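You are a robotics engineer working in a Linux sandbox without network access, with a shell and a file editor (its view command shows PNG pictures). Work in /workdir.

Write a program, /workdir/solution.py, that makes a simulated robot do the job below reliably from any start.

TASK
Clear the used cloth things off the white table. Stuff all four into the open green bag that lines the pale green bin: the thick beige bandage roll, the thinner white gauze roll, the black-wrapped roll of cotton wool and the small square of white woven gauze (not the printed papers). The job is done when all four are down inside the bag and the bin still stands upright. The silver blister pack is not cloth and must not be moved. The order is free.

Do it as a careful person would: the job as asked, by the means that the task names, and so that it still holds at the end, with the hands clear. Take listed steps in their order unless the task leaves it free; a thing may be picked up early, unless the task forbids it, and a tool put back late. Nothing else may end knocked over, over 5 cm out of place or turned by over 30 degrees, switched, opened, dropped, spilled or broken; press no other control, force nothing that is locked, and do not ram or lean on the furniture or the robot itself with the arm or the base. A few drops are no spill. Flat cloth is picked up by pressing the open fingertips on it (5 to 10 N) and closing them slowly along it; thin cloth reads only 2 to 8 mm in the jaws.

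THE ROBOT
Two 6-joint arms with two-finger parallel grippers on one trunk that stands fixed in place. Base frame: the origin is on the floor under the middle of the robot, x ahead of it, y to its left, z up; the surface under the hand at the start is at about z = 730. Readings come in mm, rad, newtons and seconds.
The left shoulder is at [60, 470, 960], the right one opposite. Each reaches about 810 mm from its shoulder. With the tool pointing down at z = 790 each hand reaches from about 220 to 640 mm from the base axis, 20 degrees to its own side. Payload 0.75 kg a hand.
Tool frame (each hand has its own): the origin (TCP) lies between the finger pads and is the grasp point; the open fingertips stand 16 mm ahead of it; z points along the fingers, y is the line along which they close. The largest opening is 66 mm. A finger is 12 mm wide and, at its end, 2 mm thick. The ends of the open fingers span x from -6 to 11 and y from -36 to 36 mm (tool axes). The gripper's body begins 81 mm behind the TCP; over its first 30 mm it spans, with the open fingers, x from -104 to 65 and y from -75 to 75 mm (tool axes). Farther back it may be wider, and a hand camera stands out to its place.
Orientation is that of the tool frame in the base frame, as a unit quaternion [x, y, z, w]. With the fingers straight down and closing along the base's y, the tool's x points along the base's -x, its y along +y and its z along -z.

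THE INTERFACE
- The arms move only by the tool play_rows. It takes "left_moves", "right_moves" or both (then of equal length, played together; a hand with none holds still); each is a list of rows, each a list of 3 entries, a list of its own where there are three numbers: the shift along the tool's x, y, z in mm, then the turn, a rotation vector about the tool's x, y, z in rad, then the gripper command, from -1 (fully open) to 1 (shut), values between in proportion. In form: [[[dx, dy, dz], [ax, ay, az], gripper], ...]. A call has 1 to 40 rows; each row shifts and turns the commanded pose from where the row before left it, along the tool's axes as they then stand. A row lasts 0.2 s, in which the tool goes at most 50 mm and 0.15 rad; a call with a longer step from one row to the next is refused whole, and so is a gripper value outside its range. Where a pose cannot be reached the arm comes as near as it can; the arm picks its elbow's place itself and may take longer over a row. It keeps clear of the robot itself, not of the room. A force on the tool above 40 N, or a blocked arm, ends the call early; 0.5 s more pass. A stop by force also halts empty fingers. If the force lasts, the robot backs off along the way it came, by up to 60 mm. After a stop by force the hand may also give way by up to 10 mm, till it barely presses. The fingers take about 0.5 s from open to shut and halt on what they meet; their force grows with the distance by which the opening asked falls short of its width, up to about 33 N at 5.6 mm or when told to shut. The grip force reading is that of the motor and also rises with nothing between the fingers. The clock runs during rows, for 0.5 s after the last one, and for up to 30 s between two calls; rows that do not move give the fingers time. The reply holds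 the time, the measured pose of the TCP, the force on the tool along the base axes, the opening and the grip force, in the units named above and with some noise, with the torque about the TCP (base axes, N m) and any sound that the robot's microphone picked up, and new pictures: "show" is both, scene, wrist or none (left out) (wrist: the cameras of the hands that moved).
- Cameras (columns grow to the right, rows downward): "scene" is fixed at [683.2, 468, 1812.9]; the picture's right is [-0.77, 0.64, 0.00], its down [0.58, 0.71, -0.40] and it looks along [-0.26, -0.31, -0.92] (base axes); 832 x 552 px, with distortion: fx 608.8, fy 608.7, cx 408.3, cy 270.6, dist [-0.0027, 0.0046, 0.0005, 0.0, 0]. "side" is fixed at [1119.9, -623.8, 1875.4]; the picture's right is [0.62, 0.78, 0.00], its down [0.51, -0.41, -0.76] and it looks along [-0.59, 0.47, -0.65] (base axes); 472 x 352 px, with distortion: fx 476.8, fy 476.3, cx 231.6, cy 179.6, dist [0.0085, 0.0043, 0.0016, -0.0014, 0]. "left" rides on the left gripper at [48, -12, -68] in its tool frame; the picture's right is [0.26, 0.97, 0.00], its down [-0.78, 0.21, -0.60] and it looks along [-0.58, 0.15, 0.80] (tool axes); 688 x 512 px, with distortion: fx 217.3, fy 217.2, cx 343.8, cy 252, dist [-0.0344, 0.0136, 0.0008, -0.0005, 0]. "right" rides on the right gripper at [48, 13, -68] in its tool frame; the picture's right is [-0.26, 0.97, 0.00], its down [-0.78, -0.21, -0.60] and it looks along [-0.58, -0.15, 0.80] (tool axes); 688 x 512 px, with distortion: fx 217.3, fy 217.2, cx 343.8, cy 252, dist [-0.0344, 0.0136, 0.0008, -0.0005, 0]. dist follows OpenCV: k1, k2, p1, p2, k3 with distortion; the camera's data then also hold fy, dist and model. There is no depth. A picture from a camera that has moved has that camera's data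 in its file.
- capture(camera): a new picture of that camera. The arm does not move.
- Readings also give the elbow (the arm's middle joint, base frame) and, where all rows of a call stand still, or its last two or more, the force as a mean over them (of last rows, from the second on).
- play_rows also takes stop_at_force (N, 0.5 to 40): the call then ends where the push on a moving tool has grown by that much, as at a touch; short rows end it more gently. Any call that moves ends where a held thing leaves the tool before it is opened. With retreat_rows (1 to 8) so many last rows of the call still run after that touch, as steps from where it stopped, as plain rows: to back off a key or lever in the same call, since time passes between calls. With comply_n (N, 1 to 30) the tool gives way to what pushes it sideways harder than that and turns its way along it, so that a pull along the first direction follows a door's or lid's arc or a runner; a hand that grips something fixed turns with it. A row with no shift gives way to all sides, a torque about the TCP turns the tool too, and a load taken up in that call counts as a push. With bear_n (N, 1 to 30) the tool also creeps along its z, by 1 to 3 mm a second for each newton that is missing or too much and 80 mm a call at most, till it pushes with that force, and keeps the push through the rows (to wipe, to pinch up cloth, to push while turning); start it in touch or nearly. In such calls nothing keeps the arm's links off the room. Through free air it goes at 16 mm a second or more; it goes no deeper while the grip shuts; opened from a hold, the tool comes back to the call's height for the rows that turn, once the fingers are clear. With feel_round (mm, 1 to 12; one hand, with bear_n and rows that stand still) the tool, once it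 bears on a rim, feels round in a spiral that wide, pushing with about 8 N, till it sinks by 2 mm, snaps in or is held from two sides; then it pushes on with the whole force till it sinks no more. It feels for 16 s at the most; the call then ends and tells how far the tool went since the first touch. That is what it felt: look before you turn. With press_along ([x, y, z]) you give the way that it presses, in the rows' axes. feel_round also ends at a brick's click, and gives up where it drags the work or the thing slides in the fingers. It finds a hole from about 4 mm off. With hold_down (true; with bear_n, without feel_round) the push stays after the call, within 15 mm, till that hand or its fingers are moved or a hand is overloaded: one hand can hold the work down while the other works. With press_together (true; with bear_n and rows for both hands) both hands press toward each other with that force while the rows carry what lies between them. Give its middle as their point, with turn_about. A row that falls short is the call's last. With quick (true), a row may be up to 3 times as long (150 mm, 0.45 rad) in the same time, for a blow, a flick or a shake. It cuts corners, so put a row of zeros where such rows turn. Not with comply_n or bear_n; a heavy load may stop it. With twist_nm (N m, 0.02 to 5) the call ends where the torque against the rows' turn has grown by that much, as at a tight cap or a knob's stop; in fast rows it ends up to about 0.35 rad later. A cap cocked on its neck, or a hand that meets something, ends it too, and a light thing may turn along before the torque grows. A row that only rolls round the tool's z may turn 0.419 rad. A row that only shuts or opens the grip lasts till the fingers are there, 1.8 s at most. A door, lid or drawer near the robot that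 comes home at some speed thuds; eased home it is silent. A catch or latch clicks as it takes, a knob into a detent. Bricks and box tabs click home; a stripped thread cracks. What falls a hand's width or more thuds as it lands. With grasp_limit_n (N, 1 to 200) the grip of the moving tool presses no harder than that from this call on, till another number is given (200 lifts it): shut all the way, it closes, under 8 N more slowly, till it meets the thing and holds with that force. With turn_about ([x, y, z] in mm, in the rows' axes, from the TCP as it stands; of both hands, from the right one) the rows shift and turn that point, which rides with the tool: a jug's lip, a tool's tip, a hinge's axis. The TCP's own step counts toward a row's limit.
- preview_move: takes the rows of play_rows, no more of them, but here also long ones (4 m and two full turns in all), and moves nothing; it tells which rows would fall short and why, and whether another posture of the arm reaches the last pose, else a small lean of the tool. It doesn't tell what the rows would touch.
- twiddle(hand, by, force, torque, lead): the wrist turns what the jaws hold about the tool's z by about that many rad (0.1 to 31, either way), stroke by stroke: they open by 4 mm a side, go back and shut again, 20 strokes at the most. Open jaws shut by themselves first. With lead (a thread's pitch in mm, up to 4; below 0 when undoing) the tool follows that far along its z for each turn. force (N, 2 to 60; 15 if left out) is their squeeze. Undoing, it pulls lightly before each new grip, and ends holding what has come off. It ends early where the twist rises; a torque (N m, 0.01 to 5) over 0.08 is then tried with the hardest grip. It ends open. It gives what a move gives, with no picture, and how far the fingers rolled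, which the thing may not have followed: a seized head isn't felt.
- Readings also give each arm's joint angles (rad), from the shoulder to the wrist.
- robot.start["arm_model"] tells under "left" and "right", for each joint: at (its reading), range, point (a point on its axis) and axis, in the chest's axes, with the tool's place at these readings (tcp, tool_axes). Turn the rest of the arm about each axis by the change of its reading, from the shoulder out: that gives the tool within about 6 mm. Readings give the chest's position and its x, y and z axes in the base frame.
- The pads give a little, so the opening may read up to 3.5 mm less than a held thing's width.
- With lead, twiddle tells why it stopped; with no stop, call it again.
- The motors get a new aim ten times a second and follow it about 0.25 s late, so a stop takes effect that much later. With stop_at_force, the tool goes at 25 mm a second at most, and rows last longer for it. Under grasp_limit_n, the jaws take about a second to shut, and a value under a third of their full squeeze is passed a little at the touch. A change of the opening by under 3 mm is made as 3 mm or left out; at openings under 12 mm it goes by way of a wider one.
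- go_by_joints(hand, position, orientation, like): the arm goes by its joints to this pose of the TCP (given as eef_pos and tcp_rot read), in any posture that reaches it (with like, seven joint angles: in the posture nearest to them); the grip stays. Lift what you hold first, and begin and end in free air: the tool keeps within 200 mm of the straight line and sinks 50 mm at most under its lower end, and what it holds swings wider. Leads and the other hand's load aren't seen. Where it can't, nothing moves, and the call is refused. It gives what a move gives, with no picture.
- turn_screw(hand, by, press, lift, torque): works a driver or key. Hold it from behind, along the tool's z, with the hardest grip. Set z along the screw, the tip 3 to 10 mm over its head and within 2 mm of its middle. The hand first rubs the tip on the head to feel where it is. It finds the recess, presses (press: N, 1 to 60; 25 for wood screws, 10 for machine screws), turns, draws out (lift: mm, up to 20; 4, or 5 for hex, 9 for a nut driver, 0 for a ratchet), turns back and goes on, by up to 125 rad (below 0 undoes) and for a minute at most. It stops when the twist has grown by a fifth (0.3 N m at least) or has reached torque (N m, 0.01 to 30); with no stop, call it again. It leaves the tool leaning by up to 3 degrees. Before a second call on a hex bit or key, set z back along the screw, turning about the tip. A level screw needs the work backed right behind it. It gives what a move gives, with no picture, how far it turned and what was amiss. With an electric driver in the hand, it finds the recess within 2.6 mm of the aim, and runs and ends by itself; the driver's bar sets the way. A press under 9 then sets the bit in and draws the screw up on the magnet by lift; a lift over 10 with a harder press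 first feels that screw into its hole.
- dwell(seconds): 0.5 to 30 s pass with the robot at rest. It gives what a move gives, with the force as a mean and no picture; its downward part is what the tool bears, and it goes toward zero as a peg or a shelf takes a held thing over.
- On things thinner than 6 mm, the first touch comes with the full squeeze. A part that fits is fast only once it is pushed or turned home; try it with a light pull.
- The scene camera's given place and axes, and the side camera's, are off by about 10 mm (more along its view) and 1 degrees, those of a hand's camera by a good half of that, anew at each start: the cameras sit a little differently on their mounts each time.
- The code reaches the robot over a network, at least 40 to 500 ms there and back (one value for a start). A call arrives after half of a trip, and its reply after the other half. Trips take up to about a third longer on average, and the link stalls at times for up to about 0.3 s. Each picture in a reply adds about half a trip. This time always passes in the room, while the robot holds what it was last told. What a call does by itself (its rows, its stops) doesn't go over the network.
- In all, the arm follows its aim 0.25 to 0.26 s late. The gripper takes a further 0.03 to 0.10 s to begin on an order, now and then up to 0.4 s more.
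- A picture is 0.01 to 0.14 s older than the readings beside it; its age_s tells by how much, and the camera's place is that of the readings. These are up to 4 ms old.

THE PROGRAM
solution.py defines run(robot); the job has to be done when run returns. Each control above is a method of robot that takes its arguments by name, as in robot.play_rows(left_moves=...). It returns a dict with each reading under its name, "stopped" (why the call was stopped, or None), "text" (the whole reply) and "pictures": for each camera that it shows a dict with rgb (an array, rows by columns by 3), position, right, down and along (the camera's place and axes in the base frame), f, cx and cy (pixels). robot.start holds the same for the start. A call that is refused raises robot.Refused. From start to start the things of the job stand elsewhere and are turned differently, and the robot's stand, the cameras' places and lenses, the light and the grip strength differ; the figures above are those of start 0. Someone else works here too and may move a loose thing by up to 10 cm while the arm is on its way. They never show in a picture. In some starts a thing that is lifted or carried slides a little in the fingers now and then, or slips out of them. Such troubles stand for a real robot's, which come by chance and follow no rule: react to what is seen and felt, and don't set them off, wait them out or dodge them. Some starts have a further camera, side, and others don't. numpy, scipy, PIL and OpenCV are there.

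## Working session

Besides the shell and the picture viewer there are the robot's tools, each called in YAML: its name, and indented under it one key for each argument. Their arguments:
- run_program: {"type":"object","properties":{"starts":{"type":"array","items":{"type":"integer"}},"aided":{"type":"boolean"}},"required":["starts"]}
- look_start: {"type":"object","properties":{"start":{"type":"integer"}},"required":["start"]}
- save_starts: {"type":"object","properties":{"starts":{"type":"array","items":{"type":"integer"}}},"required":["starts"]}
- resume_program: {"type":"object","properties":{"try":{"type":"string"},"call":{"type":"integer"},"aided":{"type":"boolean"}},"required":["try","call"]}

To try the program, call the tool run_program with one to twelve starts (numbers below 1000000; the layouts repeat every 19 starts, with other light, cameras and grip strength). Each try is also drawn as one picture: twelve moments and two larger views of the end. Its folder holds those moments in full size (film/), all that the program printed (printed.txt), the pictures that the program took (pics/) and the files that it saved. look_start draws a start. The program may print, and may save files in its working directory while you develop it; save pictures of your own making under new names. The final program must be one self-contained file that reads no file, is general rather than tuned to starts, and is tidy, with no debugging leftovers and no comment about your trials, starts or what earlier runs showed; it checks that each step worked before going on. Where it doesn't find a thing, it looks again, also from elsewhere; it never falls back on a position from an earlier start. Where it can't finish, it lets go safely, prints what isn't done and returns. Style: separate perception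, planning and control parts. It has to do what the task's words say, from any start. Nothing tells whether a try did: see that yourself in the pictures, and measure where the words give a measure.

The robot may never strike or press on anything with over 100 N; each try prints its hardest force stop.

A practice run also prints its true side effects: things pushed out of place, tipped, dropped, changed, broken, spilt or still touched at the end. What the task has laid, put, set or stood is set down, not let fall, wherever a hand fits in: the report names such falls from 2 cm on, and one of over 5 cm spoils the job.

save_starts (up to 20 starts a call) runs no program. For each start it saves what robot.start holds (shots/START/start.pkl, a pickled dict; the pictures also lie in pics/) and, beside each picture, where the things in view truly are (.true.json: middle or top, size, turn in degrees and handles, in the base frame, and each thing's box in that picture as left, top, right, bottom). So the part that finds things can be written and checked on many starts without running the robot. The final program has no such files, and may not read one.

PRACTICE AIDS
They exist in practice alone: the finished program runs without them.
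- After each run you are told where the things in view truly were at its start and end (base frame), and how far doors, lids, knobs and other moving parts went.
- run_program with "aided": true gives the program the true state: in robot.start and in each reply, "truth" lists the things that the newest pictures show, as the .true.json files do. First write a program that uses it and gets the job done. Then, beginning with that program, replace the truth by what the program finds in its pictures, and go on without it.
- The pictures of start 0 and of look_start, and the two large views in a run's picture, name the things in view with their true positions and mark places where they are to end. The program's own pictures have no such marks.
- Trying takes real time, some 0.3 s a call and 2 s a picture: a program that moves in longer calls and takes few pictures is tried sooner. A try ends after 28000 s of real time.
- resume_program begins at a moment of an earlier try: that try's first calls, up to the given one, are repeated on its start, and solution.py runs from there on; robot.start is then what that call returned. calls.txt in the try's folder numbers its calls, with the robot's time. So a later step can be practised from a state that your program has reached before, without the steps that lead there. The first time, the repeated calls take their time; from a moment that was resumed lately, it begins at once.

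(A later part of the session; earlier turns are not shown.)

run_program:
  starts: [101,102,103,104,107,108]
  aided: true

```text
start 101: the program ran to its end; ended at 704 s after 231 calls; force stops 0; side effects: cotton roll is still touched; picture: runs/010_start101/film.png
truly, at the start (base frame, mm): blister pack middle [572.0, -146.0, 732.0], turned 171.0 degrees; crepe bandage middle [559.0, 80.0, 750.0]; waste bin middle [519.0, 334.0, 861.0], turned 10.0 degrees; gauze bandage middle [420.0, 80.0, 745.0]; cotton wool roll middle [550.0, -29.0, 747.0]; gauze swab middle [420.0, -40.0, 731.0], its own corners [[400.0, -85.0, 731.0], [465.0, -60.0, 731.0], [440.0, 5.0, 731.0], [375.0, -20.0, 731.0]], 100% lying open; hand gel pump bottle pump middle [412.0, -525.0, 928.0], slid to -0.0 (shut 0.0, open 13.0); lid middle [410.0, -620.0, 940.0], turned 100.0 degrees; lid middle [505.0, -490.0, 859.0], turned 80.0 degrees; hand gel pump bottle middle [410.0, -515.0, 818.0], turned 100.0 degrees; water bottle middle [410.0, -620.0, 836.0], turned 100.0 degrees; bin liner middle [521.0, 334.0, 875.0]; rubber stamp middle [400.0, -425.0, 769.0], turned 80.0 degrees; medicine bottle middle [505.0, -490.0, 798.0], turned 80.0 degrees
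truly, at the end (base frame, mm): blister pack middle [572.0, -146.0, 732.0], turned 171.0 degrees; crepe bandage middle [537.0, 311.0, 769.0]; waste bin middle [519.0, 334.0, 861.0], turned 10.0 degrees; gauze bandage middle [500.0, 299.0, 750.0]; cotton wool roll middle [315.0, 472.0, 1173.0]; gauze swab middle [514.0, 340.0, 742.0], its own corners [[514.0, 311.0, 735.0], [554.0, 344.0, 743.0], [502.0, 365.0, 742.0], [476.0, 344.0, 749.0]], 48% lying open; hand gel pump bottle pump middle [412.0, -525.0, 928.0], slid to -0.0 (shut 0.0, open 13.0); lid middle [410.0, -620.0, 940.0], turned 100.0 degrees; lid middle [505.0, -490.0, 859.0], turned 80.0 degrees; hand gel pump bottle middle [410.0, -515.0, 818.0], turned 100.0 degrees; water bottle middle [410.0, -620.0, 836.0], turned 100.0 degrees; bin liner middle [516.0, 330.0, 876.0]; rubber stamp middle [400.0, -425.0, 769.0], turned 80.0 degrees; medicine bottle middle [505.0, -490.0, 798.0], turned 80.0 degrees
truly, parts that move: hand gel pump bottle pump slides from 0 (shut) to 13 (open) mm: -0 at the start, -0 to -0 on the way, -0 at the end; bin handle turns from 0 (shut) to 220 (open) degrees: -0 at the start, -0 to -0 on the way, -0 at the end; Monday lid turns from 0 (shut) to 125 (open) degrees: -0 at the start, -0 to -0 on the way, -0 at the end; Tuesday lid turns from 0 (shut) to 125 (open) degrees: -0 at the start, -0 to -0 on the way, -0 at the end; tweezer arm turns from 0 (shut) to 2 (open) degrees: -0 at the start, -0 to -0 on the way, -0 at the end; Wednesday lid turns from 0 (shut) to 125 (open) degrees: -0 at the start, -0 to -0 on the way, -0 at the end; Thursday lid turns from 0 (shut) to 125 (open) degrees: -0 at the start, -0 to -0 on the way, -0 at the end; Friday lid turns from 0 (shut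) to 125 (open) degrees: -0 at the start, -0 to -0 on the way, -0 at the end
Setback: the bin is not to be made out.
Setback: the bin is not to be made out.
Setback: the bin is not to be made out.
Setback: the bin is not to be made out.
Setback: the bin is not to be made out.
Setback: the bin is not to be made out.
Setback: the bin is not to be made out.
Setback: the bin is not to be made out.
Setback: the bin is not to be made out.
Setback: the bin is not to be made out.
Setback: the bin is not to be made out.
Setback: the bin is not to be made out.
Setback: the bin is not to be made out.
Setback: the bin is not to be made out.
Not done: cotton wool roll not in the bag.

start 102: the program ran to its end; ended at 803 s after 246 calls; force stops 0; side effects: cotton roll is still touched; picture: runs/010_start102/film.png
truly, at the start (base frame, mm): blister pack middle [500.0, -115.0, 732.0], turned -132.0 degrees; crepe bandage middle [559.0, 80.0, 750.0]; waste bin middle [499.0, 325.0, 861.0], turned 176.0 degrees; gauze bandage middle [420.0, 80.0, 745.0]; cotton wool roll middle [550.0, -29.0, 747.0]; gauze swab middle [420.0, -40.0, 731.0], its own corners [[400.0, -85.0, 731.0], [465.0, -60.0, 731.0], [440.0, 5.0, 731.0], [375.0, -20.0, 731.0]], 100% lying open; hand gel pump bottle pump middle [412.0, -525.0, 928.0], slid to -0.0 (shut 0.0, open 13.0); lid middle [410.0, -620.0, 940.0], turned 100.0 degrees; bin handle middle [340.0, 325.0, 891.0], turned to -0.0 degrees (shut 0.0, open 220.0); lid middle [505.0, -490.0, 859.0], turned 80.0 degrees; bin liner middle [497.0, 325.0, 875.0]; hand gel pump bottle middle [410.0, -515.0, 818.0], turned 100.0 degrees; water bottle middle [410.0, -620.0, 836.0], turned 100.0 degrees; rubber stamp middle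 [400.0, -425.0, 769.0], turned 80.0 degrees; medicine bottle middle [505.0, -490.0, 798.0], turned 80.0 degrees
truly, at the end (base frame, mm): blister pack middle [500.0, -115.0, 732.0], turned -132.0 degrees; crepe bandage middle [529.0, 292.0, 754.0]; waste bin middle [499.0, 325.0, 861.0], turned 176.0 degrees; gauze bandage middle [458.0, 320.0, 749.0]; cotton wool roll middle [313.0, 470.0, 1166.0]; gauze swab middle [487.0, 307.0, 743.0], its own corners [[503.0, 338.0, 735.0], [477.0, 326.0, 769.0], [464.0, 279.0, 741.0], [517.0, 284.0, 736.0]], 50% lying open; hand gel pump bottle pump middle [412.0, -525.0, 928.0], slid to -0.0 (shut 0.0, open 13.0); lid middle [410.0, -620.0, 940.0], turned 100.0 degrees; bin handle middle [340.0, 325.0, 891.0], turned to -0.0 degrees (shut 0.0, open 220.0); lid middle [505.0, -490.0, 859.0], turned 80.0 degrees; hand gel pump bottle middle [410.0, -515.0, 818.0], turned 100.0 degrees; bin liner middle [493.0, 324.0, 874.0]; water bottle middle [410.0, -620.0, 836.0], turned 100.0 degrees; rubber stamp middle [400.0, -425.0, 769.0], turned 80.0 degrees; medicine bottle middle [505.0, -490.0, 798.0], turned 80.0 degrees
truly, parts that move: hand gel pump bottle pump slides from 0 (shut) to 13 (open) mm: -0 at the start, -0 to -0 on the way, -0 at the end; bin handle turns from 0 (shut) to 220 (open) degrees: -0 at the start, -0 to -0 on the way, -0 at the end; Monday lid turns from 0 (shut) to 125 (open) degrees: -0 at the start, -0 to -0 on the way, -0 at the end; Tuesday lid turns from 0 (shut) to 125 (open) degrees: -0 at the start, -0 to -0 on the way, -0 at the end; tweezer arm turns from 0 (shut) to 2 (open) degrees: -0 at the start, -0 to -0 on the way, -0 at the end; Wednesday lid turns from 0 (shut) to 125 (open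) degrees: -0 at the start, -0 to -0 on the way, -0 at the end; Thursday lid turns from 0 (shut) to 125 (open) degrees: -0 at the start, -0 to -0 on the way, -0 at the end; Friday lid turns from 0 (shut) to 125 (open) degrees: -0 at the start, -0 to -0 on the way, -0 at the end
Setback: no way into the bag.
Setback: no way into the bag.
Setback: no way into the bag.
Setback: no way into the bag.
Setback: the bin is not to be made out.
Setback: the bin is not to be made out.
Setback: the bin is not to be made out.
Setback: the bin is not to be made out.
Setback: the bin is not to be made out.
Setback: the bin is not to be made out.
Setback: the bin is not to be made out.
Setback: the bin is not to be made out.
Setback: the bin is not to be made out.
Setback: the bin is not to be made out.
Not done: cotton wool roll not in the bag.

start 103: the program ran to its end; ended at 346 s after 138 calls; force stops 0; side effects: none; picture: runs/010_start103/film.png
truly, at the start (base frame, mm): blister pack middle [533.0, -109.0, 732.0], turned 119.0 degrees; crepe bandage middle [509.0, 80.0, 750.0]; waste bin middle [404.0, 372.0, 861.0], turned 164.0 degrees; gauze bandage middle [370.0, 80.0, 745.0]; cotton wool roll middle [500.0, -29.0, 747.0]; gauze swab middle [370.0, -40.0, 731.0], its own corners [[350.0, -85.0, 731.0], [415.0, -60.0, 731.0], [390.0, 5.0, 731.0], [325.0, -20.0, 731.0]], 100% lying open; hand gel pump bottle pump middle [362.0, -525.0, 928.0], slid to -0.0 (shut 0.0, open 13.0); lid middle [360.0, -620.0, 940.0], turned 100.0 degrees; bin handle middle [248.0, 403.0, 891.0], turned to -0.0 degrees (shut 0.0, open 220.0); bin liner middle [402.0, 373.0, 875.0]; lid middle [455.0, -490.0, 859.0], turned 80.0 degrees; hand gel pump bottle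 middle [360.0, -515.0, 818.0], turned 100.0 degrees; water bottle middle [360.0, -620.0, 836.0], turned 100.0 degrees; medicine bottle middle [455.0, -490.0, 798.0], turned 80.0 degrees; rubber stamp middle [350.0, -425.0, 769.0], turned 80.0 degrees; tumbler middle [450.0, -600.0, 776.0], turned 0.0 degrees
truly, at the end (base frame, mm): blister pack middle [533.0, -109.0, 732.0], turned 119.0 degrees; crepe bandage middle [393.0, 422.0, 754.0]; waste bin middle [404.0, 372.0, 861.0], turned 164.0 degrees; gauze bandage middle [471.0, 352.0, 749.0]; cotton wool roll middle [365.0, 367.0, 752.0]; gauze swab middle [423.0, 342.0, 739.0], its own corners [[420.0, 306.0, 739.0], [463.0, 337.0, 735.0], [421.0, 377.0, 736.0], [384.0, 344.0, 736.0]], 60% lying open; hand gel pump bottle pump middle [362.0, -525.0, 928.0], slid to -0.0 (shut 0.0, open 13.0); lid middle [360.0, -620.0, 940.0], turned 100.0 degrees; bin handle middle [248.0, 403.0, 891.0], turned to -0.0 degrees (shut 0.0, open 220.0); bin liner middle [407.0, 373.0, 874.0]; lid middle [455.0, -490.0, 859.0], turned 80.0 degrees; hand gel pump bottle middle [360.0, -515.0, 818.0], turned 100.0 degrees; water bottle middle [360.0, -620.0, 836.0], turned 100.0 degrees; medicine bottle middle [455.0, -490.0, 798.0], turned 80.0 degrees; rubber stamp middle [350.0, -425.0, 769.0], turned 80.0 degrees; tumbler middle [450.0, -600.0, 776.0], turned 0.0 degrees
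truly, parts that move: hand gel pump bottle pump slides from 0 (shut) to 13 (open) mm: -0 at the start, -0 to -0 on the way, -0 at the end; bin handle turns from 0 (shut) to 220 (open) degrees: -0 at the start, -0 to -0 on the way, -0 at the end; Monday lid turns from 0 (shut) to 125 (open) degrees: -0 at the start, -0 to -0 on the way, -0 at the end; Tuesday lid turns from 0 (shut) to 125 (open) degrees: -0 at the start, -0 to -0 on the way, -0 at the end; tweezer arm turns from 0 (shut) to 2 (open) degrees: -0 at the start, -0 to -0 on the way, -0 at the end; Wednesday lid turns from 0 (shut) to 125 (open) degrees: -0 at the start, -0 to -0 on the way, -0 at the end; Thursday lid turns from 0 (shut) to 125 (open) degrees: -0 at the start, -0 to -0 on the way, -0 at the end; Friday lid turns from 0 (shut) to 125 (open) degrees: -0 at the start, -0 to -0 on the way, -0 at the end
All four things are in the bag.

start 104: the program ran to its end; ended at 383 s after 138 calls; force stops 0; side effects: none; picture: runs/010_start104/film.png
truly, at the start (base frame, mm): blister pack middle [514.0, -119.0, 732.0], turned 156.0 degrees; crepe bandage middle [509.0, 80.0, 750.0]; waste bin middle [425.0, 364.0, 861.0], turned -159.0 degrees; gauze bandage middle [370.0, 80.0, 745.0]; cotton wool roll middle [500.0, -29.0, 747.0]; gauze swab middle [370.0, -40.0, 731.0], its own corners [[350.0, -85.0, 731.0], [415.0, -60.0, 731.0], [390.0, 5.0, 731.0], [325.0, -20.0, 731.0]], 100% lying open; hand gel pump bottle pump middle [362.0, -525.0, 928.0], slid to -0.0 (shut 0.0, open 13.0); lid middle [360.0, -620.0, 940.0], turned 100.0 degrees; bin handle middle [281.0, 295.0, 891.0], turned to -0.0 degrees (shut 0.0, open 220.0); bin liner middle [423.0, 363.0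, 875.0]; lid middle [455.0, -490.0, 859.0], turned 80.0 degrees; hand gel pump bottle middle [360.0, -515.0, 818.0], turned 100.0 degrees; water bottle middle [360.0, -620.0, 836.0], turned 100.0 degrees; medicine bottle middle [455.0, -490.0, 798.0], turned 80.0 degrees; rubber stamp middle [350.0, -425.0, 769.0], turned 80.0 degrees; tumbler middle [450.0, -600.0, 776.0], turned 0.0 degrees
truly, at the end (base frame, mm): blister pack middle [514.0, -119.0, 732.0], turned 156.0 degrees; crepe bandage middle [381.0, 405.0, 761.0]; waste bin middle [425.0, 364.0, 861.0], turned -159.0 degrees; gauze bandage middle [435.0, 383.0, 750.0]; cotton wool roll middle [415.0, 335.0, 755.0]; gauze swab middle [462.0, 392.0, 739.0], its own corners [[472.0, 354.0, 740.0], [502.0, 398.0, 743.0], [465.0, 424.0, 743.0], [419.0, 389.0, 735.0]], 70% lying open; hand gel pump bottle pump middle [362.0, -525.0, 928.0], slid to -0.0 (shut 0.0, open 13.0); lid middle [360.0, -620.0, 940.0], turned 100.0 degrees; bin liner middle [427.0, 365.0, 874.0]; lid middle [455.0, -490.0, 859.0], turned 80.0 degrees; bin handle middle [281.0, 295.0, 891.0], turned to -0.0 degrees (shut 0.0, open 220.0); hand gel pump bottle middle [360.0, -515.0, 818.0], turned 100.0 degrees; water bottle middle [360.0, -620.0, 836.0], turned 100.0 degrees; medicine bottle middle [455.0, -490.0, 798.0], turned 80.0 degrees; rubber stamp middle [350.0, -425.0, 769.0], turned 80.0 degrees; tumbler middle [450.0, -600.0, 776.0], turned 0.0 degrees
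truly, parts that move: hand gel pump bottle pump slides from 0 (shut) to 13 (open) mm: -0 at the start, -0 to -0 on the way, -0 at the end; bin handle turns from 0 (shut) to 220 (open) degrees: -0 at the start, -0 to -0 on the way, -0 at the end; Monday lid turns from 0 (shut) to 125 (open) degrees: -0 at the start, -0 to -0 on the way, -0 at the end; Tuesday lid turns from 0 (shut) to 125 (open) degrees: -0 at the start, -0 to -0 on the way, -0 at the end; tweezer arm turns from 0 (shut) to 2 (open) degrees: -0 at the start, -0 to -0 on the way, -0 at the end; Wednesday lid turns from 0 (shut) to 125 (open) degrees: -0 at the start, -0 to -0 on the way, -0 at the end; Thursday lid turns from 0 (shut) to 125 (open) degrees: -0 at the start, -0 to -0 on the way, -0 at the end; Friday lid turns from 0 (shut) to 125 (open) degrees: -0 at the start, -0 to -0 on the way, -0 at the end
All four things are in the bag.

start 107: the program ran to its end; ended at 379 s after 138 calls; force stops 0; side effects: none; picture: runs/010_start107/film.png
truly, at the start (base frame, mm): blister pack middle [450.0, -98.0, 732.0], turned -162.0 degrees; crepe bandage middle [509.0, 80.0, 750.0]; waste bin middle [432.0, 369.0, 861.0], turned 52.0 degrees; gauze bandage middle [370.0, 80.0, 745.0]; cotton wool roll middle [500.0, -29.0, 747.0]; gauze swab middle [370.0, -40.0, 731.0], its own corners [[350.0, -85.0, 731.0], [415.0, -60.0, 731.0], [390.0, 5.0, 731.0], [325.0, -20.0, 731.0]], 100% lying open; hand gel pump bottle pump middle [362.0, -525.0, 928.0], slid to -0.0 (shut 0.0, open 13.0); lid middle [360.0, -620.0, 940.0], turned 100.0 degrees; bin liner middle [433.0, 371.0, 875.0]; lid middle [455.0, -490.0, 859.0], turned 80.0 degrees; hand gel pump bottle middle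 [360.0, -515.0, 818.0], turned 100.0 degrees; water bottle middle [360.0, -620.0, 836.0], turned 100.0 degrees; medicine bottle middle [455.0, -490.0, 798.0], turned 80.0 degrees; rubber stamp middle [350.0, -425.0, 769.0], turned 80.0 degrees; bin handle middle [521.0, 501.0, 891.0], turned to -0.0 degrees (shut 0.0, open 220.0); tumbler middle [450.0, -600.0, 776.0], turned 0.0 degrees
truly, at the end (base frame, mm): blister pack middle [450.0, -98.0, 732.0], turned -162.0 degrees; crepe bandage middle [420.0, 324.0, 755.0]; waste bin middle [432.0, 369.0, 861.0], turned 52.0 degrees; gauze bandage middle [375.0, 370.0, 749.0]; cotton wool roll middle [465.0, 367.0, 771.0]; gauze swab middle [439.0, 374.0, 739.0], its own corners [[464.0, 343.0, 746.0], [472.0, 399.0, 735.0], [415.0, 399.0, 737.0], [404.0, 353.0, 735.0]], 67% lying open; hand gel pump bottle pump middle [362.0, -525.0, 928.0], slid to -0.0 (shut 0.0, open 13.0); lid middle [360.0, -620.0, 940.0], turned 100.0 degrees; bin liner middle [430.0, 366.0, 875.0]; lid middle [455.0, -490.0, 859.0], turned 80.0 degrees; bin handle middle [521.0, 501.0, 891.0], turned to -0.0 degrees (shut 0.0, open 220.0); hand gel pump bottle middle [360.0, -515.0, 818.0], turned 100.0 degrees; water bottle middle [360.0, -620.0, 836.0], turned 100.0 degrees; medicine bottle middle [455.0, -490.0, 798.0], turned 80.0 degrees; rubber stamp middle [350.0, -425.0, 769.0], turned 80.0 degrees; tumbler middle [450.0, -600.0, 776.0], turned 0.0 degrees
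truly, parts that move: hand gel pump bottle pump slides from 0 (shut) to 13 (open) mm: -0 at the start, -0 to -0 on the way, -0 at the end; bin handle turns from 0 (shut) to 220 (open) degrees: -0 at the start, -0 to -0 on the way, -0 at the end; Monday lid turns from 0 (shut) to 125 (open) degrees: -0 at the start, -0 to -0 on the way, -0 at the end; Tuesday lid turns from 0 (shut) to 125 (open) degrees: -0 at the start, -0 to -0 on the way, -0 at the end; tweezer arm turns from 0 (shut) to 2 (open) degrees: -0 at the start, -0 to -0 on the way, -0 at the end; Wednesday lid turns from 0 (shut) to 125 (open) degrees: -0 at the start, -0 to -0 on the way, -0 at the end; Thursday lid turns from 0 (shut) to 125 (open) degrees: -0 at the start, -0 to -0 on the way, -0 at the end
All four things are in the bag.

start 108: the program ran to its end; ended at 359 s after 138 calls; force stops 0; side effects: none; picture: runs/010_start108/film.png
truly, at the start (base frame, mm): blister pack middle [421.0, -130.0, 732.0], turned 2.0 degrees; crepe bandage middle [509.0, 80.0, 750.0]; waste bin middle [392.0, 350.0, 861.0], turned -87.0 degrees; gauze bandage middle [370.0, 80.0, 745.0]; cotton wool roll middle [500.0, -29.0, 747.0]; gauze swab middle [370.0, -40.0, 731.0], its own corners [[350.0, -85.0, 731.0], [415.0, -60.0, 731.0], [390.0, 5.0, 731.0], [325.0, -20.0, 731.0]], 100% lying open; hand gel pump bottle pump middle [362.0, -525.0, 928.0], slid to -0.0 (shut 0.0, open 13.0); lid middle [360.0, -620.0, 940.0], turned 100.0 degrees; bin handle middle [411.0, 192.0, 891.0], turned to -0.0 degrees (shut 0.0, open 220.0); lid middle [455.0, -490.0, 859.0], turned 80.0 degrees; bin liner middle [392.0, 348.0, 875.0]; hand gel pump bottle middle [360.0, -515.0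, 818.0], turned 100.0 degrees; water bottle middle [360.0, -620.0, 836.0], turned 100.0 degrees; medicine bottle middle [455.0, -490.0, 798.0], turned 80.0 degrees; rubber stamp middle [350.0, -425.0, 769.0], turned 80.0 degrees; tumbler middle [450.0, -600.0, 776.0], turned 0.0 degrees
truly, at the end (base frame, mm): blister pack middle [421.0, -130.0, 732.0], turned 2.0 degrees; crepe bandage middle [439.0, 318.0, 773.0]; waste bin middle [392.0, 350.0, 861.0], turned -87.0 degrees; gauze bandage middle [397.0, 316.0, 749.0]; cotton wool roll middle [422.0, 385.0, 752.0]; gauze swab middle [368.0, 349.0, 740.0], its own corners [[400.0, 346.0, 735.0], [371.0, 391.0, 738.0], [336.0, 343.0, 737.0], [363.0, 310.0, 742.0]], 57% lying open; hand gel pump bottle pump middle [362.0, -525.0, 928.0], slid to -0.0 (shut 0.0, open 13.0); lid middle [360.0, -620.0, 940.0], turned 100.0 degrees; bin liner middle [390.0, 345.0, 874.0]; lid middle [455.0, -490.0, 859.0], turned 80.0 degrees; hand gel pump bottle middle [360.0, -515.0, 818.0], turned 100.0 degrees; water bottle middle [360.0, -620.0, 836.0], turned 100.0 degrees; medicine bottle middle [455.0, -490.0, 798.0], turned 80.0 degrees; rubber stamp middle [350.0, -425.0, 769.0], turned 80.0 degrees; bin handle middle [411.0, 192.0, 891.0], turned to -0.0 degrees (shut 0.0, open 220.0); tumbler middle [450.0, -600.0, 776.0], turned 0.0 degrees
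truly, parts that move: hand gel pump bottle pump slides from 0 (shut) to 13 (open) mm: -0 at the start, -0 to -0 on the way, -0 at the end; bin handle turns from 0 (shut) to 220 (open) degrees: -0 at the start, -0 to -0 on the way, -0 at the end; Monday lid turns from 0 (shut) to 125 (open) degrees: -0 at the start, -0 to -0 on the way, -0 at the end; Tuesday lid turns from 0 (shut) to 125 (open) degrees: -0 at the start, -0 to -0 on the way, -0 at the end; tweezer arm turns from 0 (shut) to 2 (open) degrees: -0 at the start, -0 to -0 on the way, -0 at the end; Wednesday lid turns from 0 (shut) to 125 (open) degrees: -0 at the start, -0 to -0 on the way, -0 at the end; Thursday lid turns from 0 (shut) to 125 (open) degrees: -0 at the start, -0 to -0 on the way, -0 at the end
All four things are in the bag.
```

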